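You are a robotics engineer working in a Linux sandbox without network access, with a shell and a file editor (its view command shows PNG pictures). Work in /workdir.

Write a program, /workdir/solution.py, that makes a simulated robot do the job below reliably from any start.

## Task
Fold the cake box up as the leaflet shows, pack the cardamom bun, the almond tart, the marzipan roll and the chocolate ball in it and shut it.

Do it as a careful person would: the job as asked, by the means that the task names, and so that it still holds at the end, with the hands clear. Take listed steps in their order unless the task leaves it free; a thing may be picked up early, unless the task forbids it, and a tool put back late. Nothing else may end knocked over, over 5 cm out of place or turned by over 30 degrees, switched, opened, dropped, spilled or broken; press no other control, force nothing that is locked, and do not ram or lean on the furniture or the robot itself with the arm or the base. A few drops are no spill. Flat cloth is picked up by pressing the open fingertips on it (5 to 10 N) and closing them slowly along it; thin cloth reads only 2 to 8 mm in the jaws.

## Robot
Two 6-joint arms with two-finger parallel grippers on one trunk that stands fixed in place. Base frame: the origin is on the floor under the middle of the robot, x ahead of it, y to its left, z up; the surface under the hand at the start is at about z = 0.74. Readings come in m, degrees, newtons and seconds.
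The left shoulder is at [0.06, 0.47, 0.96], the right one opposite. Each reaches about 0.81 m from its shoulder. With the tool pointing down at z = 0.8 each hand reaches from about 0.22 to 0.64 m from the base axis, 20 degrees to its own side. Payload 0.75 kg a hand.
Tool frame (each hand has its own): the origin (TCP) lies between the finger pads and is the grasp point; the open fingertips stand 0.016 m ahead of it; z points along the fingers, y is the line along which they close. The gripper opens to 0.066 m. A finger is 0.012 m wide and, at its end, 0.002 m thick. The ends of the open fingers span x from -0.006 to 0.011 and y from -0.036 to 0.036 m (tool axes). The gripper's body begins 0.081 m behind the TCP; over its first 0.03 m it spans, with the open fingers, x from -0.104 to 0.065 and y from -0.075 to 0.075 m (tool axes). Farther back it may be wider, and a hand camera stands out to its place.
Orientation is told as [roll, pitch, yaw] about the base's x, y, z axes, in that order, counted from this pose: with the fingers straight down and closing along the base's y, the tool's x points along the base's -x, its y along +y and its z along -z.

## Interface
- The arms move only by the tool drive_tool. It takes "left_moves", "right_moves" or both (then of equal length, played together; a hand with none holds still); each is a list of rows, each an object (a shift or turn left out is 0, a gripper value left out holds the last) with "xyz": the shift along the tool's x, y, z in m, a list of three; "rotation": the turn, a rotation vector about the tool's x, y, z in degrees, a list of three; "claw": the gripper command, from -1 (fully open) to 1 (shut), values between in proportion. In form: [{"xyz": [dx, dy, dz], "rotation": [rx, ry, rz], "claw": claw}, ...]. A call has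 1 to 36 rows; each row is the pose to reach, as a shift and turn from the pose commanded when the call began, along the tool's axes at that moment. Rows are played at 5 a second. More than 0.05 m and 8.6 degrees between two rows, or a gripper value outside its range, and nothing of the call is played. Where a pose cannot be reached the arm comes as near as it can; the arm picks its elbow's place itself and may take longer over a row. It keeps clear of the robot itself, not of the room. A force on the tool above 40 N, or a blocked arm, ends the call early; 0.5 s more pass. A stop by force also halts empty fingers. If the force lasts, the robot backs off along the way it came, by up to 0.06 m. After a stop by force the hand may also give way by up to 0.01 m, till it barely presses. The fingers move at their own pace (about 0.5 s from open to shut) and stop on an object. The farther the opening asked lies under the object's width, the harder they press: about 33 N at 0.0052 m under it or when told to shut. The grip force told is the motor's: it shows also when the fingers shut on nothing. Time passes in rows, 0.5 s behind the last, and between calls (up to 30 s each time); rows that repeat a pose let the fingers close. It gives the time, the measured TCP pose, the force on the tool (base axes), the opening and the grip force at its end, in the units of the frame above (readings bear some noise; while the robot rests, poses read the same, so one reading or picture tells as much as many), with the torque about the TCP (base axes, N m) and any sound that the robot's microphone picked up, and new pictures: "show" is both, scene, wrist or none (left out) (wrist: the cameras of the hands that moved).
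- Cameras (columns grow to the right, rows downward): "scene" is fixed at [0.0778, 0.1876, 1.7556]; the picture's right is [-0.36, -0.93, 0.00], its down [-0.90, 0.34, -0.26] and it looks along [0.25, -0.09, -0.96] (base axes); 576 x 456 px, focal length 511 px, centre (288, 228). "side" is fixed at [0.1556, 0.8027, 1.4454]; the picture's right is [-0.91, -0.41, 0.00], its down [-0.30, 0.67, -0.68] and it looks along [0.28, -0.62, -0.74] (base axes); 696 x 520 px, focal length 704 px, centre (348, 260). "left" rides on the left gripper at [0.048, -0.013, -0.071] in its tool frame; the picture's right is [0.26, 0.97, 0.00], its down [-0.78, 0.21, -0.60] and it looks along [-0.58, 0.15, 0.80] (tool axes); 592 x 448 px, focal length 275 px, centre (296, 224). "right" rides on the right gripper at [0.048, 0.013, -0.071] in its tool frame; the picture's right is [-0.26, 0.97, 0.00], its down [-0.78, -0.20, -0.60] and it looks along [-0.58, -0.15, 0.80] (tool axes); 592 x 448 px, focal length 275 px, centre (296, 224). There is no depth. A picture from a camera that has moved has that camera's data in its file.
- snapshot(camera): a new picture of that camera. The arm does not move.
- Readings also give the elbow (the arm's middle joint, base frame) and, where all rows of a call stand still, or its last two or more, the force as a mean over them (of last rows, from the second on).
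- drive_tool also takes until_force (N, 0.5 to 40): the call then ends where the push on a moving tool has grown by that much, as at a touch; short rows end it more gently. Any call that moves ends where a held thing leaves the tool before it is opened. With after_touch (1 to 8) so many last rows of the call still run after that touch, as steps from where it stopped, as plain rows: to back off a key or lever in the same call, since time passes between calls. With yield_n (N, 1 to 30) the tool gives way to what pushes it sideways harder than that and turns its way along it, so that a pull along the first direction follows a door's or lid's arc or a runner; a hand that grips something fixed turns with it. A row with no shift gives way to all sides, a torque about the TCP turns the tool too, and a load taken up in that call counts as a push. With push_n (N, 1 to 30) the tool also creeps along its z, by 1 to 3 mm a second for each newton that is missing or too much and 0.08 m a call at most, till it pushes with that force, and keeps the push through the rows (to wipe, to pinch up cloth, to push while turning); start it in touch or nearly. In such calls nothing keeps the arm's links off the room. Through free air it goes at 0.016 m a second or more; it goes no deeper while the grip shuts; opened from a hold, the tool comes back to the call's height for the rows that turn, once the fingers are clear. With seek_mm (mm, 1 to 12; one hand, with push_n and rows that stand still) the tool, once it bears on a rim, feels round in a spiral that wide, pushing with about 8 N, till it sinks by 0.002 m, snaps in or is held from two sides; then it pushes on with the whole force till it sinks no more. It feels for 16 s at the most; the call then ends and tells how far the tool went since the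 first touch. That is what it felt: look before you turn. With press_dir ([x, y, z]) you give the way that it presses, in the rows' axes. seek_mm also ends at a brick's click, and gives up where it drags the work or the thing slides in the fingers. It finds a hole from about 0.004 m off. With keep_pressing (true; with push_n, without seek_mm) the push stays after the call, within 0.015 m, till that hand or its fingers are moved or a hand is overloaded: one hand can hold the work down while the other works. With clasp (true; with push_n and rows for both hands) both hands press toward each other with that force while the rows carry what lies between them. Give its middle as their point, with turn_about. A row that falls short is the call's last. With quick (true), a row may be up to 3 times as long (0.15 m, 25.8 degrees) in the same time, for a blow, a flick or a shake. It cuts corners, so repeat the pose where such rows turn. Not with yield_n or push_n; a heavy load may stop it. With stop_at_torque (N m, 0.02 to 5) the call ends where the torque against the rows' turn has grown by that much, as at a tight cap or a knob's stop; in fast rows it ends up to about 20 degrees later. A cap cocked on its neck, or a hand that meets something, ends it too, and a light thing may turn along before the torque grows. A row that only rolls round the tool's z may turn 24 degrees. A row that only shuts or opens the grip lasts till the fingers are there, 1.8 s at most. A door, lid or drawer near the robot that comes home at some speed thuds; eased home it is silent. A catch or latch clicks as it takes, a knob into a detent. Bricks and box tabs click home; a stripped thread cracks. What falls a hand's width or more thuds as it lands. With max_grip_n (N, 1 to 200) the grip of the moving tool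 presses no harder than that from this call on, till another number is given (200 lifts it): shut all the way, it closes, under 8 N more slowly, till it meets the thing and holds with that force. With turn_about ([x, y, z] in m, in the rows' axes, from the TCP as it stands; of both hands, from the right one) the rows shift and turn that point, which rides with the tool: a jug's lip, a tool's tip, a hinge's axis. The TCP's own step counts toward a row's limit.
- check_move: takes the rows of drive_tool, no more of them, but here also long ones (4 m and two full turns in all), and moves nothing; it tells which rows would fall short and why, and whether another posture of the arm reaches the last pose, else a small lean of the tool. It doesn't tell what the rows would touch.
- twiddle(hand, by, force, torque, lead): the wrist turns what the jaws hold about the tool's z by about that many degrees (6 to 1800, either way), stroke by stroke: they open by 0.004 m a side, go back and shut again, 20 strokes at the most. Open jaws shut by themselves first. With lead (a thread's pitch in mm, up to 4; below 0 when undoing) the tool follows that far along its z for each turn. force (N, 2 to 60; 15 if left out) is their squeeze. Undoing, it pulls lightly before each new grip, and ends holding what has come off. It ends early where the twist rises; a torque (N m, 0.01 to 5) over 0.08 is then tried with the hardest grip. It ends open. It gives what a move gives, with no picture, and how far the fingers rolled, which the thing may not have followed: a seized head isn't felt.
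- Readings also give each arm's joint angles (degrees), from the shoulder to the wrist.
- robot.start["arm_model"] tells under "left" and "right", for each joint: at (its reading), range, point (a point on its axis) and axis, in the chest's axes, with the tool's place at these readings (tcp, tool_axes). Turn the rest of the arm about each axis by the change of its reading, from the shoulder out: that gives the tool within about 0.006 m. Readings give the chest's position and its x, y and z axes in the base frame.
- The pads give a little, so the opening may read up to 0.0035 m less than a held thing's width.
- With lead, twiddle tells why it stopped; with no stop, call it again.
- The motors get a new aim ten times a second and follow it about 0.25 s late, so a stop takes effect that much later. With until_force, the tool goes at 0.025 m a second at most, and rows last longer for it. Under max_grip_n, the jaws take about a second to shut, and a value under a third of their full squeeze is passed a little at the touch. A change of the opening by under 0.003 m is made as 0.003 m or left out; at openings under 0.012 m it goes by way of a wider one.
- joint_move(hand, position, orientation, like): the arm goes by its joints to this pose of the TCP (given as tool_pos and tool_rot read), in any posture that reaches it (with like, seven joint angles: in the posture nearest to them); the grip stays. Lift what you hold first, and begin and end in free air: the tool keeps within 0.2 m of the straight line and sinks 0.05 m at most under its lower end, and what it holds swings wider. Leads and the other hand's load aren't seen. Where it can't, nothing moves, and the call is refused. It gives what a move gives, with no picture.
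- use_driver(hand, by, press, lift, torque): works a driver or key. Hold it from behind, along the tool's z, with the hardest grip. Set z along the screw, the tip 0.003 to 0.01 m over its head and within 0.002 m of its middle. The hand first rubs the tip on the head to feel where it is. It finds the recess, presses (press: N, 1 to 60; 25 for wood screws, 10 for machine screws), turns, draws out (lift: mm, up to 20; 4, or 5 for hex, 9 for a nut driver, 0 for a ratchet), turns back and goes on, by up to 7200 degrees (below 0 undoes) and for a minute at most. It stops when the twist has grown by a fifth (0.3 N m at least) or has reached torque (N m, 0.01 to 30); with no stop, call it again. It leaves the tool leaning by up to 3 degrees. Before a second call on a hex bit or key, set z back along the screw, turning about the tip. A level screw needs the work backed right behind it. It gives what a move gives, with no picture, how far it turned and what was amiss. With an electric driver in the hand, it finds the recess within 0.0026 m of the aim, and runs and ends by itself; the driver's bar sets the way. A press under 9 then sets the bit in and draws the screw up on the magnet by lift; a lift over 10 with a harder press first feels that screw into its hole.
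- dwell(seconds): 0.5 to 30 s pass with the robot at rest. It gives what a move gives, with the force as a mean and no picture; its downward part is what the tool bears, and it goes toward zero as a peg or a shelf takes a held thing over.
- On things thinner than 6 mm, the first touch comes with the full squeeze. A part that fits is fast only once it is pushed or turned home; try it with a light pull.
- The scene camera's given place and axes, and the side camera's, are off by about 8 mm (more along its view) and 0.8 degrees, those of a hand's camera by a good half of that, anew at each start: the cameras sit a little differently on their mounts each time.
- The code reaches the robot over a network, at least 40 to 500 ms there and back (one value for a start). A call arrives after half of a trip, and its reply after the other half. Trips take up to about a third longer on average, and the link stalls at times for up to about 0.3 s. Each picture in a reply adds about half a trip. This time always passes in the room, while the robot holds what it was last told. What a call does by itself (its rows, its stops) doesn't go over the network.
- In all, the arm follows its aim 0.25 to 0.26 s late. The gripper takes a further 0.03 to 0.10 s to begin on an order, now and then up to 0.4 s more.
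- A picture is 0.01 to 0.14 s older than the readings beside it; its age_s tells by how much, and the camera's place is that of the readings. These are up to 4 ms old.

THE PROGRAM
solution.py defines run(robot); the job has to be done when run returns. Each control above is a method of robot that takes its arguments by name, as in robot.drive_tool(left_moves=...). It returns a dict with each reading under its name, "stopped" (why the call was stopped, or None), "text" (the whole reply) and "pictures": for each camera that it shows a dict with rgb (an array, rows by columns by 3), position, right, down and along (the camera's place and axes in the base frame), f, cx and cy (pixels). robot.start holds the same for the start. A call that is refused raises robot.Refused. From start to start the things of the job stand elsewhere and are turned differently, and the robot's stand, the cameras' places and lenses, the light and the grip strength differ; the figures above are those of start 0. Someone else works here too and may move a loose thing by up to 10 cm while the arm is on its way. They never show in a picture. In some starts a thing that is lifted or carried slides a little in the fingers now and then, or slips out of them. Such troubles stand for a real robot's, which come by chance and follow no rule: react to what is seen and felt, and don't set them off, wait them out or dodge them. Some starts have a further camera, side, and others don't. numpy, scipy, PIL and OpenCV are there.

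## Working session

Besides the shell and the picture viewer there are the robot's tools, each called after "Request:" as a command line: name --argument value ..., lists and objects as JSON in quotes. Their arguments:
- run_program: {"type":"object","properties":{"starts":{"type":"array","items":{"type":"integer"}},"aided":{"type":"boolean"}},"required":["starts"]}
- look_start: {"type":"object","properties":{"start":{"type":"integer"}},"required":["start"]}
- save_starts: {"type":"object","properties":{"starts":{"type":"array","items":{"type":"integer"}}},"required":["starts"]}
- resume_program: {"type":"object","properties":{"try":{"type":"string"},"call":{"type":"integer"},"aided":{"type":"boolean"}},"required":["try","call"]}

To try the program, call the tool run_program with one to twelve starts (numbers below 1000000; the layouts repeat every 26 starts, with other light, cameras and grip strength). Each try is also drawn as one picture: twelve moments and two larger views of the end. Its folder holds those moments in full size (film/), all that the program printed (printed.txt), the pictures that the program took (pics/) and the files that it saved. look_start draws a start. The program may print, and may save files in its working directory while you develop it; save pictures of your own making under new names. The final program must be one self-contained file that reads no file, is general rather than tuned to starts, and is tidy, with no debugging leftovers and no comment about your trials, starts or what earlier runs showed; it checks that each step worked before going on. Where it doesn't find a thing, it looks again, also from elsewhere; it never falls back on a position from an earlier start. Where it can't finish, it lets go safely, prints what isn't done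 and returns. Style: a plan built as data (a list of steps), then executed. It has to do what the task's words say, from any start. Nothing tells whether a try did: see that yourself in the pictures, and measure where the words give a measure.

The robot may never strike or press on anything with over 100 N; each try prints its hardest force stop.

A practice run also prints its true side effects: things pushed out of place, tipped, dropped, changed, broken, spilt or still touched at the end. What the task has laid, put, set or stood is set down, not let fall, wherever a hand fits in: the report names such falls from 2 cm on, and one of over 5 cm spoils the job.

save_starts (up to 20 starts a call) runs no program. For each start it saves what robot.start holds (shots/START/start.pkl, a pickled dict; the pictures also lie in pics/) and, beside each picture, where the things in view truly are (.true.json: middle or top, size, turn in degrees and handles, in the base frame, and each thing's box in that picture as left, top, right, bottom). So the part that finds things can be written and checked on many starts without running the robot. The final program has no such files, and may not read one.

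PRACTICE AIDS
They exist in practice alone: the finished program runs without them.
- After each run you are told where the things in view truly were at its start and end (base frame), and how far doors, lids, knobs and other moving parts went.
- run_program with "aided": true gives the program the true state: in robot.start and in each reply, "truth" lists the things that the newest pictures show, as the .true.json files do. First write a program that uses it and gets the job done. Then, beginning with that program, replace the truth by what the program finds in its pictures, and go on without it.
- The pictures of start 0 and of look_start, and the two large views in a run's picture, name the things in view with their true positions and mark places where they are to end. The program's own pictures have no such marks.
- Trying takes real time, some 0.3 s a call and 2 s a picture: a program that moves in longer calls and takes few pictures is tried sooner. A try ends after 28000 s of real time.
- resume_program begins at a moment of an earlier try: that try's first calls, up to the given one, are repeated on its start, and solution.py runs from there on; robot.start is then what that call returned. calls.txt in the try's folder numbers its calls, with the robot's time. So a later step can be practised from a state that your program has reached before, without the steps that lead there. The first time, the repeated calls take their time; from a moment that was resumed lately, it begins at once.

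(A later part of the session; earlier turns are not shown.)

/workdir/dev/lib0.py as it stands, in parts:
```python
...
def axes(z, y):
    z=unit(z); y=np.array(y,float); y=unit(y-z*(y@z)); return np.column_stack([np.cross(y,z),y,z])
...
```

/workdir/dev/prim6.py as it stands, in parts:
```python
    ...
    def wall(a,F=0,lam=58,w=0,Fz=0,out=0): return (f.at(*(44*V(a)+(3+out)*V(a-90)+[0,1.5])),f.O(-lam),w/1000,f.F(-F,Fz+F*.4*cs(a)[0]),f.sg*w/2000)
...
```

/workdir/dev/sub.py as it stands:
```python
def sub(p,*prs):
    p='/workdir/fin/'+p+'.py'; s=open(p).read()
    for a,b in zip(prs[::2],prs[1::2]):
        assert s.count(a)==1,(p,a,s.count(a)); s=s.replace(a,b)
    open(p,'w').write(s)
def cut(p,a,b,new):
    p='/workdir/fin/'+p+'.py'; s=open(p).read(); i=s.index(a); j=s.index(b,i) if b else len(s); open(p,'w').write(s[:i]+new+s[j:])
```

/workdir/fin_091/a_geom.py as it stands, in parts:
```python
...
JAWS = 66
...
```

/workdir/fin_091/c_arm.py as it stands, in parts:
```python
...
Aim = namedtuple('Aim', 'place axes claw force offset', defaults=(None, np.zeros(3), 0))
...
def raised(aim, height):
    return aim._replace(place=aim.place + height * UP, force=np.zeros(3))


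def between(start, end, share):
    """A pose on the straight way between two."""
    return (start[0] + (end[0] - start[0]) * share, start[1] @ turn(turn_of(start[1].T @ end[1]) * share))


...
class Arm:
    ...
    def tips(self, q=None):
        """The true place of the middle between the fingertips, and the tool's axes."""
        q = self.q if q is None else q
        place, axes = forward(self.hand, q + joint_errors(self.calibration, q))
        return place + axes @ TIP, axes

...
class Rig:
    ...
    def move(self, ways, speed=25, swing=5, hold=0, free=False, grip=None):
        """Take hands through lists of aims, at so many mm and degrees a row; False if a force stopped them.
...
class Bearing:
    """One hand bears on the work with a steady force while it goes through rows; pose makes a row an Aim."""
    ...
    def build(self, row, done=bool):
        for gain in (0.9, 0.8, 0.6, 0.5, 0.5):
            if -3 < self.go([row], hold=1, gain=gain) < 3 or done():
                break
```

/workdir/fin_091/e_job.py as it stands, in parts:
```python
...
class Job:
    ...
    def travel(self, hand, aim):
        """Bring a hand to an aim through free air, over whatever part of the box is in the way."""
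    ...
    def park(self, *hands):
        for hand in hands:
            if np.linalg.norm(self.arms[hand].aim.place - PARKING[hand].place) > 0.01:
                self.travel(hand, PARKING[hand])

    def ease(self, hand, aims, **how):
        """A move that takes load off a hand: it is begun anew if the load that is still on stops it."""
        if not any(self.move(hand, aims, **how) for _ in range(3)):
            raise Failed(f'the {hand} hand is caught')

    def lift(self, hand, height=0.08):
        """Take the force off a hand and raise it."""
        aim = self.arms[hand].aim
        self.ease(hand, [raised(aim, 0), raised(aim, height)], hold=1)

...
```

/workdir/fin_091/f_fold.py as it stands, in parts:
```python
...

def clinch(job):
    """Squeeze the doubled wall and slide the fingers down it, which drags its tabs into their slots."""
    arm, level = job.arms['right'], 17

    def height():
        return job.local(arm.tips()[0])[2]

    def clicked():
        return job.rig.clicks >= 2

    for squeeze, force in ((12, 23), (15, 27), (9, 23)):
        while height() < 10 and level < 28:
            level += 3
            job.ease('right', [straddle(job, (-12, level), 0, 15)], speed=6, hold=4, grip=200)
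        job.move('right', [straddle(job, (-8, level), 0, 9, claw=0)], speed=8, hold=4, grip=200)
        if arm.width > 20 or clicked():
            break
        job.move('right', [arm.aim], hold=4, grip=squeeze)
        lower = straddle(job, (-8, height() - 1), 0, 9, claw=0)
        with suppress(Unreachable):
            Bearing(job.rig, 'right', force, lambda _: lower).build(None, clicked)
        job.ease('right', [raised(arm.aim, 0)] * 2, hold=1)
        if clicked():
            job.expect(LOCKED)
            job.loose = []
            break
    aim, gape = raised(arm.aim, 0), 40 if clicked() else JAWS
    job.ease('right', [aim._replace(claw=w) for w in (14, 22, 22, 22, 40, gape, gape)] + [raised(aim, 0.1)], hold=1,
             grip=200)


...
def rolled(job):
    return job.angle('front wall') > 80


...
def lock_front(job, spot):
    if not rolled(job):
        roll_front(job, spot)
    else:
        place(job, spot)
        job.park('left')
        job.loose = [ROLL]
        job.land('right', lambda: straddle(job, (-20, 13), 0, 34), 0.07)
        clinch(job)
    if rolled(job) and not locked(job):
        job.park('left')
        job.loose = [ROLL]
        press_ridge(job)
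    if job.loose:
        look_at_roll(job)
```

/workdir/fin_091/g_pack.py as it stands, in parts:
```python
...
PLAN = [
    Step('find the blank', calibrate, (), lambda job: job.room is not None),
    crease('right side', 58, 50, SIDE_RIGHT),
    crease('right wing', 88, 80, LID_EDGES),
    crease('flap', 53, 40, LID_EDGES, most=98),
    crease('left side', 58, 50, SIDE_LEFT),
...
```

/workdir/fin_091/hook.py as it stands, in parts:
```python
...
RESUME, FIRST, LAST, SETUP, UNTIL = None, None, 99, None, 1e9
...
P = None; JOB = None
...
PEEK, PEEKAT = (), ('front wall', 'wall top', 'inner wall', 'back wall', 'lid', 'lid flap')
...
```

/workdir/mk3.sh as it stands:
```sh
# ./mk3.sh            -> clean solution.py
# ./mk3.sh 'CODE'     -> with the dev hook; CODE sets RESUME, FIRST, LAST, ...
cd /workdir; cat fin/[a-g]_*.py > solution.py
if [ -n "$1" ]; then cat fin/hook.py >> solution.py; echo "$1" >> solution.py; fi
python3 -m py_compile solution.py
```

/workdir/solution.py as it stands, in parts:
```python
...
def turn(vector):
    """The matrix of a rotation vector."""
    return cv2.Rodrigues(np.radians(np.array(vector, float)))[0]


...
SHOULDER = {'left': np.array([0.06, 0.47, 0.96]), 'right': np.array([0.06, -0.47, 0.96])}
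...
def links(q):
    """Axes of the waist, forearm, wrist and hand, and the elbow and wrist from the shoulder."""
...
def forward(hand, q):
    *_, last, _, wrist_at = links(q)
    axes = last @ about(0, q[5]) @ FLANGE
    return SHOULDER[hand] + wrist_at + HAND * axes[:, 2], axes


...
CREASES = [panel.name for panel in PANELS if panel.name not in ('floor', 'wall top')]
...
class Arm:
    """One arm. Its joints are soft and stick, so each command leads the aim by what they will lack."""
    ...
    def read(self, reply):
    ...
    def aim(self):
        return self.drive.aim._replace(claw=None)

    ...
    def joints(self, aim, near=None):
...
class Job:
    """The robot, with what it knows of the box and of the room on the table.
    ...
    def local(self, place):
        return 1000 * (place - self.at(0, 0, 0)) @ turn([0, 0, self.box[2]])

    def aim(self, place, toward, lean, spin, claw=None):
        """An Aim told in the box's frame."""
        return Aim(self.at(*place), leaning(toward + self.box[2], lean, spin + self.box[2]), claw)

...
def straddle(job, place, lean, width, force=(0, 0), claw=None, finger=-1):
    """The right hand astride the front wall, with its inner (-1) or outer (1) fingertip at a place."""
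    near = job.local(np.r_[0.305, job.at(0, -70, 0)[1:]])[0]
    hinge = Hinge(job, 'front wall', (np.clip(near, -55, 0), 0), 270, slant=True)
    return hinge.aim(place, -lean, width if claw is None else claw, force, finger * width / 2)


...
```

View /workdir/v/a.png

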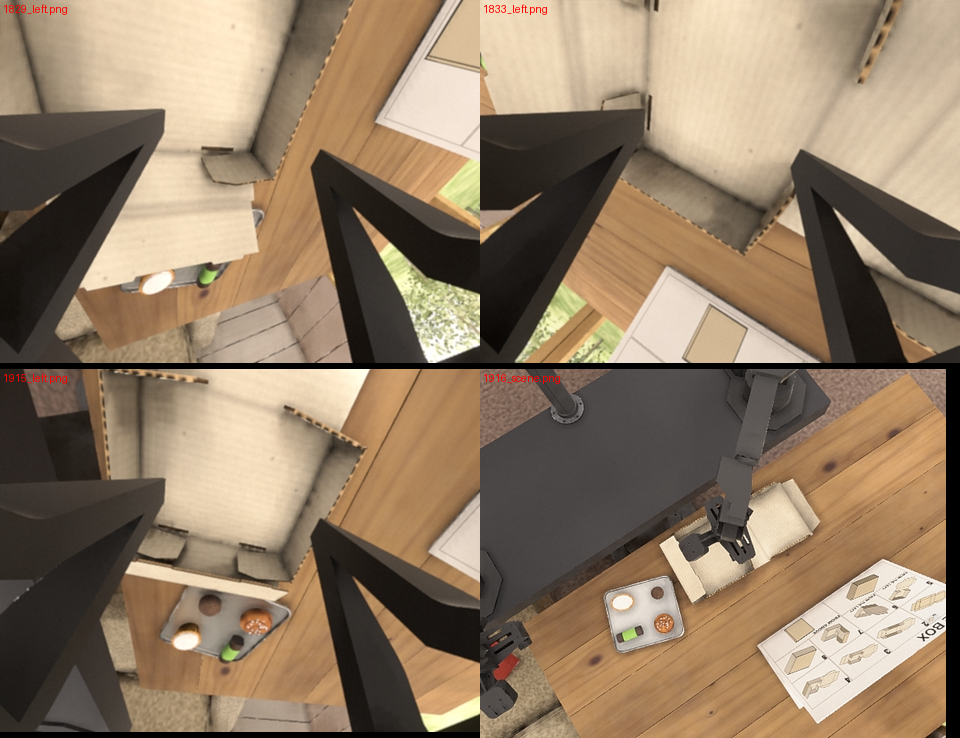

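```bash
cd /workdir; cp fin_088/f_fold.py fin/f_fold.py; ./mk3.sh; sed -n '/^def hold_floor/,/^def wedge/p' fin/f_fold.py; sed -n '/^def leaning/,/^def joint_errors/p' fin/a_geom.py; sed -n 1,/^class\ Rig/p fin/c_arm.py
```

```text
def hold_floor(job):
    job.hold_down('left', (-5, 45, 3), -90, 27, 90, 20)


def wedge_front(job, spot):
def leaning(toward, angle, spin):
    """Tool axes: the fingers lean by angle toward one heading and close along the heading spin."""
    return turn([angle * sin(toward), -angle * cos(toward), 0]) @ turn([0, 0, spin - 90]) @ DOWNWARD


# -------------------------------------------------------------------------------- kinematics

SHOULDER = {'left': np.array([0.06, 0.47, 0.96]), 'right': np.array([0.06, -0.47, 0.96])}
JOINT_SIGN = {'left': np.array([-1, 1, 1, -1, 1, -1]), 'right': np.ones(6)}
UPPER_ARM = np.array([0.05955, 0.0, 0.3])
FOREARM, HAND = 0.3, 0.1998
FLANGE = np.array([[0.0, 0, 1], [0, 1, 0], [-1, 0, 0]])
JOINT_LOW = np.radians([-175, -104, 2, -175, -105, -175])
JOINT_HIGH = np.radians([175, 70, 178, 175, 126, 175])
DEAD_BAND = np.radians([0.17, 1.1, 0.45, 0.25, 0.4, 0.3])
STIFFNESS = np.array([43, 215, 215, 10.4, 37, 10.4])
TIP = np.array([0.0032, 0.0, 0.016])
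JAWS = 66


def links(q):
    """Axes of the waist, forearm, wrist and hand, and the elbow and wrist from the shoulder."""
    waist = about(2, q[0])
    forearm = waist @ about(1, q[1] + q[2] - np.pi / 2)
    wrist = forearm @ about(0, q[3])
    elbow = waist @ about(1, q[1]) @ UPPER_ARM
    return waist, forearm, wrist, wrist @ about(1, q[4]), elbow, elbow + FOREARM * forearm[:, 0]


def forward(hand, q):
    *_, last, _, wrist_at = links(q)
    axes = last @ about(0, q[5]) @ FLANGE
    return SHOULDER[hand] + wrist_at + HAND * axes[:, 2], axes


def jacobian(q):
    waist, forearm, wrist, last, elbow_at, wrist_at = links(q)
    axes = np.array([UP, waist[:, 1], waist[:, 1], forearm[:, 0], wrist[:, 1], last[:, 0]])
    points = np.array([np.zeros(3), np.zeros(3), elbow_at, wrist_at, wrist_at, wrist_at])
    return np.vstack([np.cross(axes, wrist_at + HAND * last[:, 0] - points).T, axes.T])


def inverse(hand, place, axes, near=None):
    """The joint angles that put the TCP there, or None: those nearest to near, else with the wrist not flipped."""
    wrist = place - HAND * axes[:, 2] - SHOULDER[hand]
    span, upper = np.linalg.norm(wrist), np.linalg.norm(UPPER_ARM)
    if span > upper + FOREARM - 1e-4:
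        return None
    crank = np.arctan2(UPPER_ARM[0], UPPER_ARM[2])
    q1 = np.arctan2(wrist[1], wrist[0])
    q2 = (np.arctan2(np.hypot(*wrist[:2]), wrist[2]) - crank
          - np.arccos((upper ** 2 + span ** 2 - FOREARM ** 2) / (2 * upper * span)))
    q3 = np.pi + crank - np.arccos((upper ** 2 + FOREARM ** 2 - span ** 2) / (2 * upper * FOREARM))
    m = (about(2, q1) @ about(1, q2 + q3 - np.pi / 2)).T @ axes @ FLANGE.T
    both = [np.array([q1, q2, q3, np.arctan2(s * m[1, 0], -s * m[2, 0]),
                      s * np.arccos(np.clip(m[0, 0], -1, 1)), np.arctan2(s * m[0, 1], s * m[0, 2])])
            for s in (1, -1)]
    if near is None:
        return both[int(abs(both[0][3]) > np.radians(125))]
    return min(both, key=lambda q: np.abs(q - near)[3:] @ [1, 9, 1])


def joint_errors(calibration, q):


# ------------------------------------------------------------------------------ moving the arms

# Where the fingertips are to be. place is that of the point lying offset mm along the tool's y
# from the middle between them; claw is the opening to ask for (mm); force is to act on the world.
Aim = namedtuple('Aim', 'place axes claw force offset', defaults=(None, np.zeros(3), 0))
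Drive = namedtuple('Drive', 'aim q lag command')


def raised(aim, height):
    return aim._replace(place=aim.place + height * UP, force=np.zeros(3))


def between(start, end, share):
    """A pose on the straight way between two."""
    return (start[0] + (end[0] - start[0]) * share, start[1] @ turn(turn_of(start[1].T @ end[1]) * share))


def steps_between(start, end, shift, swing):
    far, wide = np.linalg.norm(end[0] - start[0]), np.linalg.norm(turn_of(start[1].T @ end[1]))
    return max(1, int(np.ceil(max(far / shift, wide / swing) - 1e-6)))


class Arm:
    """One arm. Its joints are soft and stick, so each command leads the aim by what they will lack."""

    def __init__(self, hand, reply):
        self.hand, self.calibration, self.sliding, self.q = hand, np.zeros(18), np.zeros(6), None
        self.read(reply)
        self.restart()

    def read(self, reply):
        def reading(name):
            return np.array(reply[f'{self.hand}_{name}'], float)

        rough = np.radians(reading('joint angles')[[0, 1, 3, 4, 5, 6]]) * JOINT_SIGN[self.hand]
        axes = Rotation.from_euler('xyz', reading('tool_rot'), degrees=True).as_matrix() @ DOWNWARD
        q = inverse(self.hand, reading('tool_pos'), axes, rough)
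        if q is None or np.abs(q - rough).max() > 0.004:
            q = rough
        if self.q is not None:
            self.sliding = np.clip(self.sliding + (q - self.q) / np.radians(0.12), -1, 1)
        self.q, self.force, self.torque = q, reading('ft_force'), reading('ft_torque')
        self.width, self.squeeze = 1000 * float(reading('width')), float(reading('finger_force'))

    def restart(self):
        """Aim at where the arm is, as the robot itself does after a stop."""
        self.bias = np.zeros(6)
        self.drive = Drive(Aim(*self.tips()), self.q, np.zeros(6), forward(self.hand, self.q))

    def calibrate(self, calibration):
        self.calibration = calibration
        self.drive = self.drive._replace(aim=Aim(*self.tips(self.drive.q)))

    @property
    def aim(self):
        return self.drive.aim._replace(claw=None)

    def tips(self, q=None):
        """The true place of the middle between the fingertips, and the tool's axes."""
        q = self.q if q is None else q
        place, axes = forward(self.hand, q + joint_errors(self.calibration, q))
        return place + axes @ TIP, axes

    def finger(self, sign):
        place, axes = self.tips()
        return place + axes[:, 1] * sign * self.width / 2000

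    def borne(self):
        """The force with which the hand bears down, less the joints' friction."""
        lever = jacobian(self.q)[:3, 1]
        return (lever @ self.force + 2 * self.sliding[1] + 0.9 * self.sliding[2]) / lever[2]

    def joints(self, aim, near=None):
        place = aim.place - aim.axes @ (TIP + [0, aim.offset / 1000, 0])
        q = inverse(self.hand, place, aim.axes, near)
        if q is not None:
            q = q - joint_errors(self.calibration, q)
        if q is None or (q < JOINT_LOW).any() or (q > JOINT_HIGH).any():
            raise Unreachable(f'the {self.hand} hand does not reach {np.round(aim.place, 2)}')
        return q

    def reaches(self, *aims):
        """Whether the arm gets to these aims with its wrist well bent."""
        try:
            return all(self.joints(aim)[4] > 0.25 for aim in aims)
        except Unreachable:
            return False

    def plan(self, aims, speed, swing):
        """One Drive for each row on the way through these aims."""
        drives = [self.drive]
        for aim in aims:
            last = drives[-1].aim
            start = (last.place + last.axes[:, 1] * (aim.offset - last.offset) / 1000, last.axes)
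            for share in ramp(0, 1, steps_between(start, aim, speed / 1000, swing)):
                force = last.force + (np.array(aim.force, float) - last.force) * share
                drives.append(self.follow(drives[-1], Aim(*between(start, aim, share), aim.claw, force, aim.offset)))
        return drives[1:]

    def follow(self, last, aim):
        q = self.joints(aim, last.q)
        lag = np.clip(last.lag + 4 * (q - last.q), -DEAD_BAND, DEAD_BAND)
        lever = aim.axes @ (TIP + [0, aim.offset / 1000, 0])
        give = jacobian(q).T @ np.r_[aim.force, np.cross(lever, aim.force)] / STIFFNESS
        loaded = np.array([1, np.clip(1 + aim.force[2] / 28, 0.55, 1), 1, 1, 1, 1])
        command = np.clip(q + lag * loaded - self.bias + give, JOINT_LOW, JOINT_HIGH)
        return Drive(aim, q, lag, forward(self.hand, command))


class Rig:
```

```bash
cd /workdir; cat > dev/two.py <<'E'
exec(open('/workdir/solution.py').read())
np.set_printoptions(suppress=True,precision=0,linewidth=200)
job=Job.__new__(Job); job.box=np.zeros(3+len(CREASES))
def arm(h):
    a=Arm.__new__(Arm); a.hand=h; a.calibration=np.zeros(18); return a
job.arms={h:arm(h) for h in SHOULDER}
def cloud(h,aim,w):
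    a=job.arms[h]; q=a.joints(aim); p,R=forward(h,q); g=lambda *r: np.stack(np.meshgrid(*[np.linspace(a,b,max(2,int((b-a)/6))) for a,b in r]),-1).reshape(-1,3)
    fingers=np.array([(x,y,z) for z in np.arange(-81,17,5) for x in np.linspace(-2-(16-z)*.3,8+(16-z)*.15,4) for y in np.linspace(-1,1,7)*(w/2+2+(16-z)*.42)])
    body=g((-104,65),(-75,75),(-111,-81)); rear=g((-40,40),(-45,45),(-240,-111))
    pts=np.vstack([fingers,body,rear])/1000@R.T+p
    *_,el,wr=links(q); fore=np.linspace(el,wr,20)+SHOULDER[h]
    return pts,fore,q
from scipy.spatial import cKDTree
for pose in ((338,110,-5),(315,95,-9),(352,126,0)):
    job.box[:3]=pose; ra=straddle(job,(-8,13),0,9); rp,rf,rq=cloud('right',ra,9)
    print(pose,'right at',job.local(ra.place),'tool x',(ra.axes[:,0]@turn([0,0,pose[2]])*100), 'span',job.local(rp).min(0),job.local(rp).max(0))
    for x,toward,lean,spin in product((70,),(200,225,250),(25,35),(0,180,90,270)):
        la=job.aim((x,-69.5,58),toward,lean,spin,0)
        try: lp,lf,lq=cloud('left',la,0)
        except Unreachable: continue
        T=cKDTree(rp); print('  ',x,toward,lean,spin,'gap %.0f'%(1000*T.query(lp)[0].min()),'fore %.0f'%(1000*T.query(lf)[0].min()),'ff %.0f'%(1000*cKDTree(rf).query(lf)[0].min()),np.degrees(lq),'maxx %.0f'%(1000*lp[:,0].max()))
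E
python3 dev/two.py
```

```text
(338, 110, -5) right at [-27. -68.  13.] tool x [100.  -0.   0.] span [-134. -148.   15.] [ 35.   2. 269.]
   70 200 25 0 gap 26 fore 81 ff 147 [-44.  66.  29. -21.  97.  51.] maxx 549
   70 200 25 180 gap 26 fore 85 ff 151 [ -44.   64.   34.  -21.   95. -128.] maxx 550
   70 200 25 90 gap 27 fore 85 ff 149 [-44.  67.  29. -21.  97. -39.] maxx 555
   70 200 25 270 gap 1 fore 82 ff 148 [-44.  64.  34. -21.  95. 142.] maxx 542
   70 225 25 0 gap 12 fore 93 ff 161 [-43.  53.  56. -26.  76.  60.] maxx 528
   70 225 25 180 gap 12 fore 97 ff 165 [ -42.   52.   58.  -26.   75. -119.] maxx 529
   70 225 25 90 gap 12 fore 97 ff 164 [-42.  54.  55. -26.  76. -30.] maxx 547
   70 225 25 270 gap 0 fore 94 ff 162 [-43.  52.  58. -26.  75. 150.] maxx 521
   70 225 35 0 gap 15 fore 119 ff 184 [-39.  56.  53. -35.  80.  65.] maxx 555
   70 225 35 180 gap 16 fore 123 ff 187 [ -39.   56.   55.  -35.   79. -114.] maxx 555
   70 225 35 90 gap 18 fore 122 ff 186 [-39.  57.  53. -35.  80. -25.] maxx 555
   70 225 35 270 gap 3 fore 120 ff 185 [-39.  55.  56. -35.  79. 156.] maxx 548
   70 250 25 0 gap 1 fore 89 ff 156 [-43.  45.  72. -28.  58.  66.] maxx 501
   70 250 25 180 gap 1 fore 93 ff 159 [ -43.   44.   74.  -29.   57. -113.] maxx 503
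   70 250 25 90 gap 3 fore 93 ff 159 [-43.  45.  72. -28.  58. -23.] maxx 533
   70 250 25 270 gap 0 fore 89 ff 156 [-43.  44.  74. -29.  57. 157.] maxx 489
   70 250 35 0 gap 2 fore 118 ff 180 [-40.  45.  76. -41.  57.  78.] maxx 508
   70 250 35 180 gap 2 fore 121 ff 184 [ -39.   45.   77.  -42.   57. -101.] maxx 508
   70 250 35 90 gap 1 fore 121 ff 184 [-39.  45.  76. -41.  57. -12.] maxx 538
   70 250 35 270 gap 1 fore 118 ff 180 [-40.  44.  78. -42.  56. 169.] maxx 500
(315, 95, -9) right at [ -0. -68.  13.] tool x [100.  -0.   0.] span [-107. -148.   15.] [ 62.   2. 269.]
   70 200 25 0 gap 3 fore 64 ff 129 [-48.  66.  30. -21.  97.  51.] maxx 525
   70 200 25 180 gap 2 fore 68 ff 134 [ -47.   64.   35.  -21.   95. -127.] maxx 525
   70 200 25 90 gap 14 fore 68 ff 132 [-47.  66.  30. -21.  97. -38.] maxx 532
   70 200 25 270 gap 1 fore 64 ff 131 [-48.  64.  35. -21.  95. 142.] maxx 518
   70 225 25 0 gap 0 fore 76 ff 143 [-46.  53.  56. -26.  76.  60.] maxx 507
   70 225 25 180 gap 1 fore 80 ff 147 [ -46.   52.   58.  -26.   75. -119.] maxx 507
   70 225 25 90 gap 4 fore 79 ff 146 [-46.  53.  56. -26.  76. -29.] maxx 525
   70 225 25 270 gap 0 fore 76 ff 144 [-46.  52.  58. -26.  75. 151.] maxx 500
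   70 225 35 0 gap 5 fore 103 ff 167 [-43.  56.  54. -35.  80.  65.] maxx 534
   70 225 35 180 gap 5 fore 107 ff 170 [ -42.   55.   56.  -35.   79. -114.] maxx 534
   70 225 35 90 gap 5 fore 107 ff 169 [-43.  57.  53. -35.  80. -24.] maxx 533
   70 225 35 270 gap 1 fore 104 ff 168 [-43.  55.  56. -35.  79. 156.] maxx 527
   70 250 25 0 gap 1 fore 72 ff 137 [-47.  45.  73. -28.  58.  67.] maxx 479
   70 250 25 180 gap 0 fore 77 ff 141 [ -46.   44.   74.  -29.   58. -112.] maxx 484
   70 250 25 90 gap 1 fore 76 ff 141 [-46.  45.  72. -28.  58. -23.] maxx 512
   70 250 25 270 gap 0 fore 73 ff 137 [-47.  44.  74. -29.  57. 157.] maxx 468
   70 250 35 0 gap 0 fore 102 ff 163 [-43.  45.  76. -41.  57.  78.] maxx 490
   70 250 35 180 gap 1 fore 106 ff 167 [ -43.   45.   77.  -42.   57. -100.] maxx 491
   70 250 35 90 gap 0 fore 106 ff 167 [-43.  45.  76. -41.  57. -11.] maxx 517
   70 250 35 270 gap 0 fore 103 ff 164 [-43.  44.  78. -42.  57. 169.] maxx 483
(352, 126, 0) right at [-47. -68.  13.] tool x [100.  -0.   0.] span [-154. -148.   15.] [ 15.   2. 269.]
   70 200 25 0 gap 36 fore 99 ff 165 [-41.  63.  36. -22.  93.  50.] maxx 566
   70 200 25 180 gap 36 fore 102 ff 169 [ -40.   62.   39.  -22.   92. -129.] maxx 566
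   70 200 25 90 gap 42 fore 102 ff 168 [-40.  63.  36. -22.  93. -39.] maxx 573
   70 200 25 270 gap 20 fore 99 ff 166 [-41.  61.  40. -22.  92. 141.] maxx 559
   70 225 25 0 gap 19 fore 110 ff 178 [-40.  52.  59. -26.  74.  59.] maxx 543
   70 225 25 180 gap 19 fore 113 ff 181 [ -39.   51.   61.  -26.   73. -120.] maxx 543
   70 225 25 90 gap 26 fore 113 ff 181 [-39.  52.  59. -26.  74. -31.] maxx 566
   70 225 25 270 gap 7 fore 110 ff 178 [-39.  51.  61. -26.  73. 149.] maxx 536
   70 225 35 0 gap 28 fore 134 ff 200 [-36.  54.  57. -36.  77.  65.] maxx 571
   70 225 35 180 gap 28 fore 138 ff 203 [ -36.   54.   59.  -36.   77. -114.] maxx 570
   70 225 35 90 gap 36 fore 137 ff 203 [-36.  55.  57. -35.  77. -25.] maxx 578
   70 225 35 270 gap 23 fore 135 ff 201 [-36.  53.  59. -36.  76. 155.] maxx 563
   70 250 25 0 gap 3 fore 105 ff 172 [-40.  43.  75. -29.  56.  65.] maxx 518
   70 250 25 180 gap 3 fore 108 ff 175 [ -40.   43.   76.  -29.   56. -114.] maxx 516
   70 250 25 90 gap 8 fore 108 ff 175 [-40.  44.  75. -29.  56. -25.] maxx 549
   70 250 25 270 gap 1 fore 105 ff 171 [-40.  43.  76. -29.  55. 155.] maxx 504
   70 250 35 0 gap 3 fore 131 ff 195 [-37.  44.  79. -42.  55.  78.] maxx 527
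   70 250 35 180 gap 2 fore 135 ff 198 [ -36.   43.   80.  -43.   54. -101.] maxx 524
   70 250 35 90 gap 13 fore 134 ff 198 [-36.  44.  78. -42.  55. -12.] maxx 556
   70 250 35 270 gap 1 fore 131 ff 195 [-37.  43.  80. -43.  54. 168.] maxx 512
```

```bash
cd /workdir; python3 - <<'E'
exec(open('/workdir/dev/sub.py').read())
sub('f_fold','''def clinch(job):
    """Squeeze the doubled wall and slide the fingers down it, which drags its tabs into their slots."""
''','''def lend_a_hand(job, done):
    """The left hand presses on the ridge's inner edge, leaning away from the right hand that squeezes the wall."""
    edge = job.local(job.arms['right'].tips()[0])[1] + 2

    def pose(place=(72, edge, 58)):
        return job.aim(place, 210, 28, 0, 0)

    aside, above = pose((88, 35, 100)), pose((84, edge + 5, 82))
    if job.arms['left'].aim.force.any():
        job.lift('left', 0.09)
    job.travel('left', aside)
    job.move('left', [above, pose((74, edge, 66))], speed=15, hold=1, free=True)
    job.move('left', [pose()], speed=4)
    try:
        Bearing(job.rig, 'left', 28, pose).build((72, edge, 57), done)
    finally:
        job.ease('left', [pose(), above, aside], speed=15, hold=1)
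        job.park('left')


def clinch(job, helped=False):
    """Squeeze the doubled wall and slide the fingers down it, which drags its tabs into their slots."""
''',
'''    for squeeze, force in ((12, 23), (15, 27), (9, 23)):
''','''    for squeeze, force in ((12, 16), (9, 14)) if helped else ((12, 23), (15, 27), (9, 23)):
''',
'''.build(None, clicked)
''','''.build(None, clicked)
            if helped and not clicked():
                lend_a_hand(job, clicked)
''',
'''    clinch(job)
    job.lift('left', 0.09)
''','''    clinch(job, helped=bend >= 70)
    if job.arms['left'].aim.force.any():
        job.lift('left', 0.09)
''')
E
./mk3.sh; cat >> dev/two.py <<'E'
print('path')
for pose in ((338,110,-5),(322,100,-6),(348,120,-4)):
    job.box[:3]=pose; ra=straddle(job,(-8,13),0,9); T=cKDTree(cloud('right',ra,9)[0]); P=lambda p: job.aim(p,210,28,0,0)
    way=[job.aim((-5,45,3),-90,27,90,0),job.aim((-5,45,93),-90,27,90,0),P((88,35,100)),P((84,-64.5,82)),P((74,-69.5,66)),P((72,-69.5,57))]
    print(pose,[int(1000*T.query(cloud('left',Aim(*between(a,b,s)),0)[0])[0].min()) for a,b in zip(way,way[1:]) for s in (0,.33,.67)], '%.0f'%(1000*cloud('left',way[3],0)[0][:,0].max()),'%.0f'%(1000*cloud('left',way[2],0)[0][:,0].max()),np.degrees(job.arms['left'].joints(way[3])))
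E
python3 dev/two.py | sed -n '/^path/,$p'
cat > dev/x10.py <<'E'
PEEK=('lend_a_hand','clinch'); PEEKAT=('front wall','wall top','inner wall','left side','right side')
def CONFIG(t):
    T={1231:'084_start204/1418',1543:'083_start166/1364',1597:'083_start173/1754'}
    return dict(RESUME=T[min(T,key=lambda k:abs(k-t))],FIRST=14,LAST=14)
PLAN[14]=PLAN[14]._replace(tries=2)
_clinch=clinch
def clinch(job,helped=False):
    if helped or rolled(job): return _clinch(job,helped)
    job.move('right',[straddle(job,(-8,17),0,9,claw=0)],speed=8,hold=4,grip=200)
    aim=raised(job.arms['right'].aim,0)
    job.ease('right',[aim._replace(claw=w) for w in (14,22,22,22,40,JAWS,JAWS)]+[raised(aim,.1)],hold=1,grip=200)
E
./mk3.sh "$(cat dev/x10.py)"
```

```text
path
(338, 110, -5) [20, 24, 44, 42, 35, 39, 53, 50, 47, 44, 41, 37, 30, 27, 25] 567 580 [-41.  64.  30. -26.  97.  53.]
(322, 100, -6) [20, 24, 44, 42, 35, 31, 36, 33, 30, 27, 24, 20, 17, 16, 15] 551 565 [-43.  62.  34. -26.  95.  53.]
(348, 120, -4) [20, 24, 44, 42, 36, 47, 64, 61, 58, 55, 48, 42, 35, 32, 30] 577 588 [-40.  64.  31. -26.  97.  54.]
```

```bash
cd /workdir; sed -i 's/aside, above = pose((88, 35, 100)), pose((84, edge + 5, 82))/aside, above = pose((66, 45, 95)), pose((78, edge + 5, 78))/' fin/f_fold.py; sed -i 's/P((88,35,100)),P((84,-64.5,82))/P((66,45,95)),P((78,-64.5,78))/' dev/two.py; python3 dev/two.py | sed -n '/^path/,$p'; ./mk3.sh "$(cat dev/x10.py)"
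```

```text
Traceback (most recent call last):
  File "/workdir/dev/two.py", line 20, in <module>
    try: lp,lf,lq=cloud('left',la,0)
                  ~~~~~^^^^^^^^^^^^^
  File "/workdir/dev/two.py", line 8, in cloud
    a=job.arms[h]; q=a.joints(aim); p,R=forward(h,q); g=lambda *r: np.stack(np.meshgrid(*[np.linspace(a,b,max(2,int((b-a)/6))) for a,b in r]),-1).reshape(-1,3)
                     ~~~~~~~~^^^^^
  File "<string>", line 612, in joints
  File "<string>", line 2227, in wrapped
AttributeError: 'NoneType' object has no attribute 'n'
```

Request:
resume_program --try "084_start204" --call 1418 --aided true

```text
start 204: the program ran to its end; ended at 1402 s after 184 calls; force stops 17, the hardest at 48 N; side effects: none; picture: runs/092_start204/film.png
truly, at the start (base frame, m): cake box middle [0.378, 0.155, 0.741], turned 2.0 degrees; cardamom bun middle [0.369, -0.141, 0.757], turned -163.0 degrees; cake box inside top [0.378, 0.156, 0.743], turned 2.0 degrees; almond tart middle [0.316, -0.253, 0.757], turned -79.0 degrees; marzipan roll middle [0.399, -0.229, 0.756], turned -68.0 degrees; chocolate ball middle [0.288, -0.162, 0.759], turned -163.0 degrees; cake box front wall middle [0.381, 0.052, 0.741], turned to -0.0 degrees (shut 90.0, open 0.0); cake box wall top middle [0.382, 0.022, 0.741], turned to -0.0 degrees (shut 90.0, open 0.0); cake box left side middle [0.26, 0.151, 0.741], turned to -0.0 degrees (shut 90.0, open 0.0); cake box left front ear middle [0.263, 0.049, 0.741], turned to -0.0 degrees (shut 90.0, open 0.0); cake box inner wall middle [0.383, -0.008, 0.741], turned to -0.0 degrees (shut 90.0, open 0.0); cake tray middle [0.344, -0.198, 0.745], turned -163.0 degrees; cake box back wall middle [0.375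, 0.258, 0.741], turned to -0.0 degrees (shut 90.0, open 0.0); cake box right side middle [0.496, 0.159, 0.741], turned to -0.0 degrees (shut 90.0, open 0.0); cake box right front ear middle [0.499, 0.056, 0.741], turned to -0.0 degrees (shut 90.0, open 0.0); cake box left back ear middle [0.257, 0.253, 0.741], turned to 0.0 degrees (shut 90.0, open 0.0)
truly, at the end (base frame, m): cake box middle [0.338, 0.109, 0.742], turned -5.0 degrees; cardamom bun middle [0.369, -0.141, 0.757], turned -163.0 degrees; cake box inside top [0.338, 0.11, 0.743], turned -5.0 degrees; almond tart middle [0.316, -0.253, 0.757], turned -79.0 degrees; marzipan roll middle [0.399, -0.229, 0.756], turned -68.0 degrees; chocolate ball middle [0.288, -0.162, 0.759], turned -163.0 degrees; cake box wall top middle [0.332, 0.035, 0.794], turned to 92.6 degrees (shut 90.0, open 0.0); cake box right back ear middle [0.407, 0.181, 0.768], turned to 80.7 degrees (shut 90.0, open 0.0); cake box left back ear middle [0.281, 0.199, 0.768], turned to 66.5 degrees (shut 90.0, open 0.0); cake box right side middle [0.429, 0.101, 0.768], turned to 89.7 degrees (shut 90.0, open 0.0); cake box left side middle [0.247, 0.117, 0.768], turned to 89.7 degrees (shut 90.0, open 0.0); cake box inner wall middle [0.332, 0.039, 0.768], turned to 86.6 degrees (shut 90.0, open 0.0); cake box front wall middle [0.331, 0.032, 0.768], turned to 89.5 degrees (shut 90.0, open 0.0); cake box back wall middle [0.347, 0.212, 0.742], turned to -0.0 degrees (shut 90.0, open 0.0); cake box right front ear middle [0.394, 0.03, 0.768], turned to 89.6 degrees (shut 90.0, open 0.0); cake box left front ear middle [0.27, 0.041, 0.768], turned to 89.6 degrees (shut 90.0, open 0.0)
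truly, parts that move: cake box front wall turns from 90 (shut) to 0 (open) degrees: -0 at the start, -0.1 to 90.6 on the way, 89.5 at the end; cake box wall top turns from 90 (shut) to 0 (open) degrees: -0 at the start, -0 to 94.2 on the way, 92.6 at the end; cake box left side turns from 90 (shut) to 0 (open) degrees: -0 at the start, -0 to 150.9 on the way, 89.7 at the end; cake box left front ear turns from 90 (shut) to 0 (open) degrees: -0 at the start, -45.1 to 148.9 on the way, 89.6 at the end; cake box inner wall turns from 90 (shut) to 0 (open) degrees: -0 at the start, -0 to 127.1 on the way, 86.6 at the end; cake box back wall turns from 90 (shut) to 0 (open) degrees: -0 at the start, -1 to 0.2 on the way, -0 at the end; cake box right side turns from 90 (shut) to 0 (open) degrees: -0 at the start, -0 to 146.2 on the way, 89.7 at the end; cake box right front ear turns from 90 (shut) to 0 (open) degrees: -0 at the start, -27.6 to 143.7 on the way, 89.6 at the end
```

```bash
cd /workdir; grep -v "FIT\|land<\|build<hold\|carry<roll_front l\|GLANCE" runs/092_start204/log.txt | cut -c1-160 | sed -n '/look_at_roll/,$p'
```

```text
--- survey<look_at_roll 1484 t1304 338 109 -5 d -3.8 1.1 0.7 fw52(-3) iw104 f64 rs87 rfe85 rbe81 rw92(-5) ls89 lfe86 lbe66 lw93 
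  1486 travel<carry l 1306.8 [92.0 2.8 78.4] e -0.9 2.8 -3.6 / 0.5 0.4 -0.4 ff 0 0 0 F -2 2 4 b 1 w 40.0 0.0
  1497 travel<look l 1316.6 [6.8 -1.2 120.0] e 0.4 -1.2 0.0 / 0.1 0.0 -0.3 ff 0 0 0 F 8 -13 -3 b 2 w 65.9 0.2
--- carry<roll_front 1499 t1317 338 109 -5 d -3.8 0.6 0.6 fw52(-3) iw104 f64 rs87 rfe85 rbe81 rw92(-5) ls89 lfe86 lbe66 lw93 
  1501 travel<land l 1320.9 [-4.8 45.5 83.1] e 0.2 0.5 0.1 / -0.2 -0.6 0.5 ff 0 0 0 F 2 -1 6 b 9 w 65.9 0.1
  1514 travel<roll_front r 1336.5 [-17.5 -146.4 76.2] e -0.8 -0.5 -4.1 / -0.5 0.6 0.1 ff 0 0 0 F -6 -11 4 b -1 w 65.9 0.0
  1516 roll_front<lock_front r 1338.0 [-22.0 -113.8 28.1] e 1.8 -0.3 -2.3 / -0.4 0.1 -0.0 ff 0 0 0 F -5 -11 6 b -0 w 65.9 0.1
  1518 roll_front<lock_front r 1340.6 [-27.2 -81.0 46.0] e -3.3 2.3 -0.3 / 0.3 0.4 -0.2 ff -0 2 0 F -5 -15 2 b -3 w 66.0 0.5
  1520 roll_front<lock_front r 1343.1 [-27.5 -62.4 56.0] e -3.5 -1.8 -5.8 / -1.0 -0.2 1.0 ff 0 -0 -4 F -3 -5 0 b -3 w 20.6 1.9
  1522 roll_front<lock_front r 1345.2 [-24.8 -49.7 46.3] e -0.8 -1.9 -2.0 / -0.8 -0.3 0.5 ff 0 -0 -4 F -7 -16 8 b 1 w 32.0 0.4
  1524 roll_front<lock_front r 1347.4 [-26.3 -52.2 8.0] e -2.4 -6.3 -11.9 / -1.9 0.7 0.5 ff 0 -0 -6 F -7 -20 4 b -5 w 32.6 0.8
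  1526 roll_front<lock_front r 1349.1 [-27.0 -52.0 13.2] e -3.2 -0.4 -3.7 / -0.3 0.2 0.2 ff 0 0 0 F -7 -20 2 b -7 w 28.9 0.8
  1528 roll_front<lock_front r 1350.7 [-27.5 -62.3 10.7] e -3.7 -0.3 -6.3 / -0.4 0.2 0.3 ff 0 0 0 F 1 7 0 b -1 w 11.0 13.8
  1530 roll_front<lock_front r 1352.4 [-27.3 -65.1 10.4] e -3.5 0.7 -6.6 / -0.3 0.1 0.5 ff 0 0 0 F 7 28 -4 b 7 w 8.3 20.5
  1532 clinch<clinch r 1354.0 [-27.4 -65.4 10.4] e -3.6 3.4 -6.6 / 0.2 -0.0 0.6 ff 0 0 0 F 9 30 -10 b 3 w 8.3 19.2
  PEEK front wall=90.5 wall top=58.7 inner wall=120.7 left side=89.7 right side=89.6 tilt 0 338 112 -6
  1536 clinch<clinch r 1356.0 [-27.4 -65.5 10.4] e -3.6 3.2 -6.6 / 0.2 -0.0 0.7 ff 0 0 0 F 9 30 -8 b 5 w 8.5 13.7
  PEEK front wall=90.5 wall top=59.0 inner wall=120.5 left side=89.7 right side=89.6 tilt 0 338 112 -6
  1540 build<clinch r 1357.2 [-27.3 -65.5 10.4] e -3.5 3.2 0.9 / 0.6 -0.0 0.6 ff 0 0 -11 F 7 22 16 b 26 w 8.6 13.3
  PEEK front wall=90.5 wall top=59.9 inner wall=119.6 left side=89.7 right side=89.7 tilt 0 338 112 -6
  1544 build<clinch r 1358.5 [-27.3 -65.4 10.3] e -3.5 3.3 0.8 / 0.7 0.1 0.6 ff 0 0 -5 F 3 13 13 b 20 w 8.6 13.3
  PEEK front wall=90.5 wall top=60.3 inner wall=119.2 left side=89.7 right side=89.7 tilt 0 338 112 -6
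  1548 build<clinch r 1359.8 [-27.3 -65.4 10.3] e -3.4 3.3 0.8 / 0.6 0.2 0.8 ff 0 0 -3 F -2 2 10 b 11 w 8.6 13.8
  PEEK front wall=90.5 wall top=60.4 inner wall=119.1 left side=89.7 right side=89.7 tilt 0 338 112 -6
  1552 build<clinch r 1361.1 [-27.3 -65.4 10.3] e -3.4 3.3 0.8 / 0.6 0.3 0.7 ff 0 0 -6 F -3 0 13 b 13 w 8.6 13.6
  PEEK front wall=90.5 wall top=60.4 inner wall=119.1 left side=89.7 right side=89.7 tilt 0 338 112 -6
  1556 build<clinch r 1362.4 [-27.3 -65.4 10.3] e -3.4 3.3 0.8 / 0.6 0.3 0.7 ff 0 0 -7 F -3 -3 13 b 12 w 8.6 13.9
  PEEK front wall=90.5 wall top=60.5 inner wall=119.0 left side=89.7 right side=89.7 tilt 0 338 112 -6
  1560 <genexpr><ease l 1364.5 [-6.6 45.4 94.5] e -1.6 0.4 1.5 / 0.3 0.3 -0.3 ff 0 0 0 F -0 -1 -9 b -2 w 0.0 18.8
  1562 travel<lend_a_hand l 1368.7 [64.3 46.0 94.7] e -1.7 1.0 -0.3 / 0.5 0.5 0.1 ff 0 0 0 F -17 9 1 b -6 w 0.0 18.1
  PEEK front wall=90.5 wall top=60.7 inner wall=118.8 left side=89.7 right side=89.7 tilt 0 338 112 -6
  1566 lend_a_hand<clinch l 1371.6 [75.3 -67.4 64.8] e 1.3 0.4 -1.2 / 0.0 0.1 0.0 ff 0 0 0 F 5 -3 5 b 4 w 0.0 18.6
  PEEK front wall=90.5 wall top=60.8 inner wall=118.8 left side=89.7 right side=89.7 tilt 0 338 112 -6
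  1570 lend_a_hand<clinch l 1373.2 [73.9 -67.7 58.4] e 1.9 0.1 0.4 / -0.5 0.3 0.3 ff 0 0 0 F 21 -14 10 b 18 w 0.0 18.7
  PEEK front wall=90.4 wall top=61.6 inner wall=118.0 left side=89.7 right side=89.7 tilt 1 338 112 -6
TEXT 1574 ['heard: click, click']
STOP 1574 stopped in row 3 (left hand): the force on the tool passed its limit a
  1576 build<lend_a_hand l 1376.4 [72.4 -66.0 57.1] e 0.0 0.0 0.0 / 0.0 0.0 0.0 ff 0 0 0 F -10 8 1 b -1 w 0.0 0.1
  PEEK front wall=89.6 wall top=94.2 inner wall=86.3 left side=89.7 right side=89.7 tilt 0 339 110 -5
  1580 <genexpr><ease l 1379.7 [66.6 45.4 89.0] e 0.6 0.4 -6.0 / -0.1 0.1 0.4 ff 0 0 0 F 17 -11 -5 b 3 w 0.0 0.0
  PEEK front wall=89.6 wall top=94.2 inner wall=86.3 left side=89.7 right side=89.7 tilt 0 339 110 -5
  1584 travel<park l 1384.6 [-60.3 308.1 237.6] e -0.7 1.5 -2.4 / -1.0 -0.9 0.7 ff 0 0 0 F 11 -1 3 b 5 w 66.0 0.1
  PEEK front wall=89.6 wall top=94.2 inner wall=86.3 left side=89.7 right side=89.7 tilt 0 339 109 -5
  1588 <genexpr><ease r 1386.1 [-26.1 -68.9 6.2] e -2.2 -0.2 -3.2 / 0.1 0.5 0.5 ff 0 0 0 F 5 11 4 b 9 w 8.7 12.6
  PEEK front wall=89.6 wall top=94.2 inner wall=86.3 left side=89.7 right side=89.7 tilt 0 338 109 -5
  1592 <genexpr><ease r 1390.2 [-28.0 -53.3 112.3] e -4.0 -0.2 2.7 / 0.5 0.5 0.7 ff 0 0 0 F -1 -2 -7 b -3 w 39.7 0.0
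  PEEK front wall=89.5 wall top=92.6 inner wall=86.6 left side=89.7 right side=89.7 tilt 0 338 109 -5
  1598 travel<park r 1398.2 [0.4 -460.9 243.5] e -2.5 -0.1 3.5 / 2.1 -0.5 0.4 ff 0 0 0 F 8 6 5 b 7 w 65.7 0.0
  1600 travel<look l 1402.1 [1.7 34.5 141.6] e 1.7 -0.5 -3.4 / 0.5 -0.4 -0.2 ff 0 0 0 F -10 11 -1 b -6 w 66.0 0.1
--- survey<look_at_roll 1602 t1402 338 109 -5 d -3.6 0.6 0.8 fw90 iw179 f64 rs90 rfe90 rbe81 rw92(-5) ls90 lfe90 lbe66 lw93 
=== end None 1602 t1402 338 109 -5 d -3.6 0.6 0.8 fw90 iw179 f64 rs90 rfe90 rbe81 rw92(-5) ls90 lfe90 lbe66 lw93 
=== STEP 15 set the back ears square 1602 t1402
=== HALT 1602 1402.1
=== cpu 3 mem 172848
```

```bash
cd /workdir; python3 - <<'E'
exec(open('/workdir/dev/sub.py').read())
sub('f_fold','''straddle(job, (-20, 13), 0, 34), 0.07)
        clinch(job)
''','''straddle(job, (-20, 13), 0, 34), 0.07)
        clinch(job, helped=True)
''','''def clinch(job, helped=False):
    """Squeeze the doubled wall and slide the fingers down it, which drags its tabs into their slots."""
''','''def clinch(job, helped):
    """Squeeze the doubled wall and slide the fingers down it, which drags its tabs into their slots.

    If the ridge is too stiff for that, the left hand has to help.
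    """
''')
E
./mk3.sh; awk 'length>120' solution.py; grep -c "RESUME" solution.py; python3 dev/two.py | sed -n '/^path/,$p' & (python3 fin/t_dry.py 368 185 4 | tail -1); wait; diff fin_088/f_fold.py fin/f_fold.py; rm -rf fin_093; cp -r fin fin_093
```

```text
0
path
(338, 110, -5) [20, 24, 44, 42, 38, 38, 32, 34, 36, 38, 37, 35, 30, 27, 25] 561 559 [-42.  62.  36. -26.  94.  54.]
(322, 100, -6) [20, 24, 44, 42, 38, 30, 15, 16, 19, 21, 20, 18, 17, 16, 15] 545 545 [-44.  60.  39. -26.  92.  54.]
(348, 120, -4) [20, 24, 44, 42, 39, 43, 43, 45, 47, 48, 44, 39, 35, 32, 30] 571 566 [-40.  62.  36. -25.  94.  55.]
dry 1711 s 1383 calls /tmp/tmpunvt9nf9
201,202c201,225
< def clinch(job):
<     """Squeeze the doubled wall and slide the fingers down it, which drags its tabs into their slots."""
---
> def lend_a_hand(job, done):
>     """The left hand presses on the ridge's inner edge, leaning away from the right hand that squeezes the wall."""
>     edge = job.local(job.arms['right'].tips()[0])[1] + 2
> 
>     def pose(place=(72, edge, 58)):
>         return job.aim(place, 210, 28, 0, 0)
> 
>     aside, above = pose((66, 45, 95)), pose((78, edge + 5, 78))
>     if job.arms['left'].aim.force.any():
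>         job.lift('left', 0.09)
>     job.travel('left', aside)
>     job.move('left', [above, pose((74, edge, 66))], speed=15, hold=1, free=True)
>     job.move('left', [pose()], speed=4)
>     try:
>         Bearing(job.rig, 'left', 28, pose).build((72, edge, 57), done)
>     finally:
>         job.ease('left', [pose(), above, aside], speed=15, hold=1)
>         job.park('left')
> 
> 
> def clinch(job, helped):
>     """Squeeze the doubled wall and slide the fingers down it, which drags its tabs into their slots.
> 
>     If the ridge is too stiff for that, the left hand has to help.
>     """
211c234
<     for squeeze, force in ((12, 23), (15, 27), (9, 23)):
---
>     for squeeze, force in ((12, 16), (9, 14)) if helped else ((12, 23), (15, 27), (9, 23)):
221a245,246
>             if helped and not clicked():
>                 lend_a_hand(job, clicked)
283,284c308,310
<     clinch(job)
<     job.lift('left', 0.09)
---
>     clinch(job, helped=bend >= 70)
>     if job.arms['left'].aim.force.any():
>         job.lift('left', 0.09)
323c349
<         clinch(job)
---
>         clinch(job, helped=True)
```

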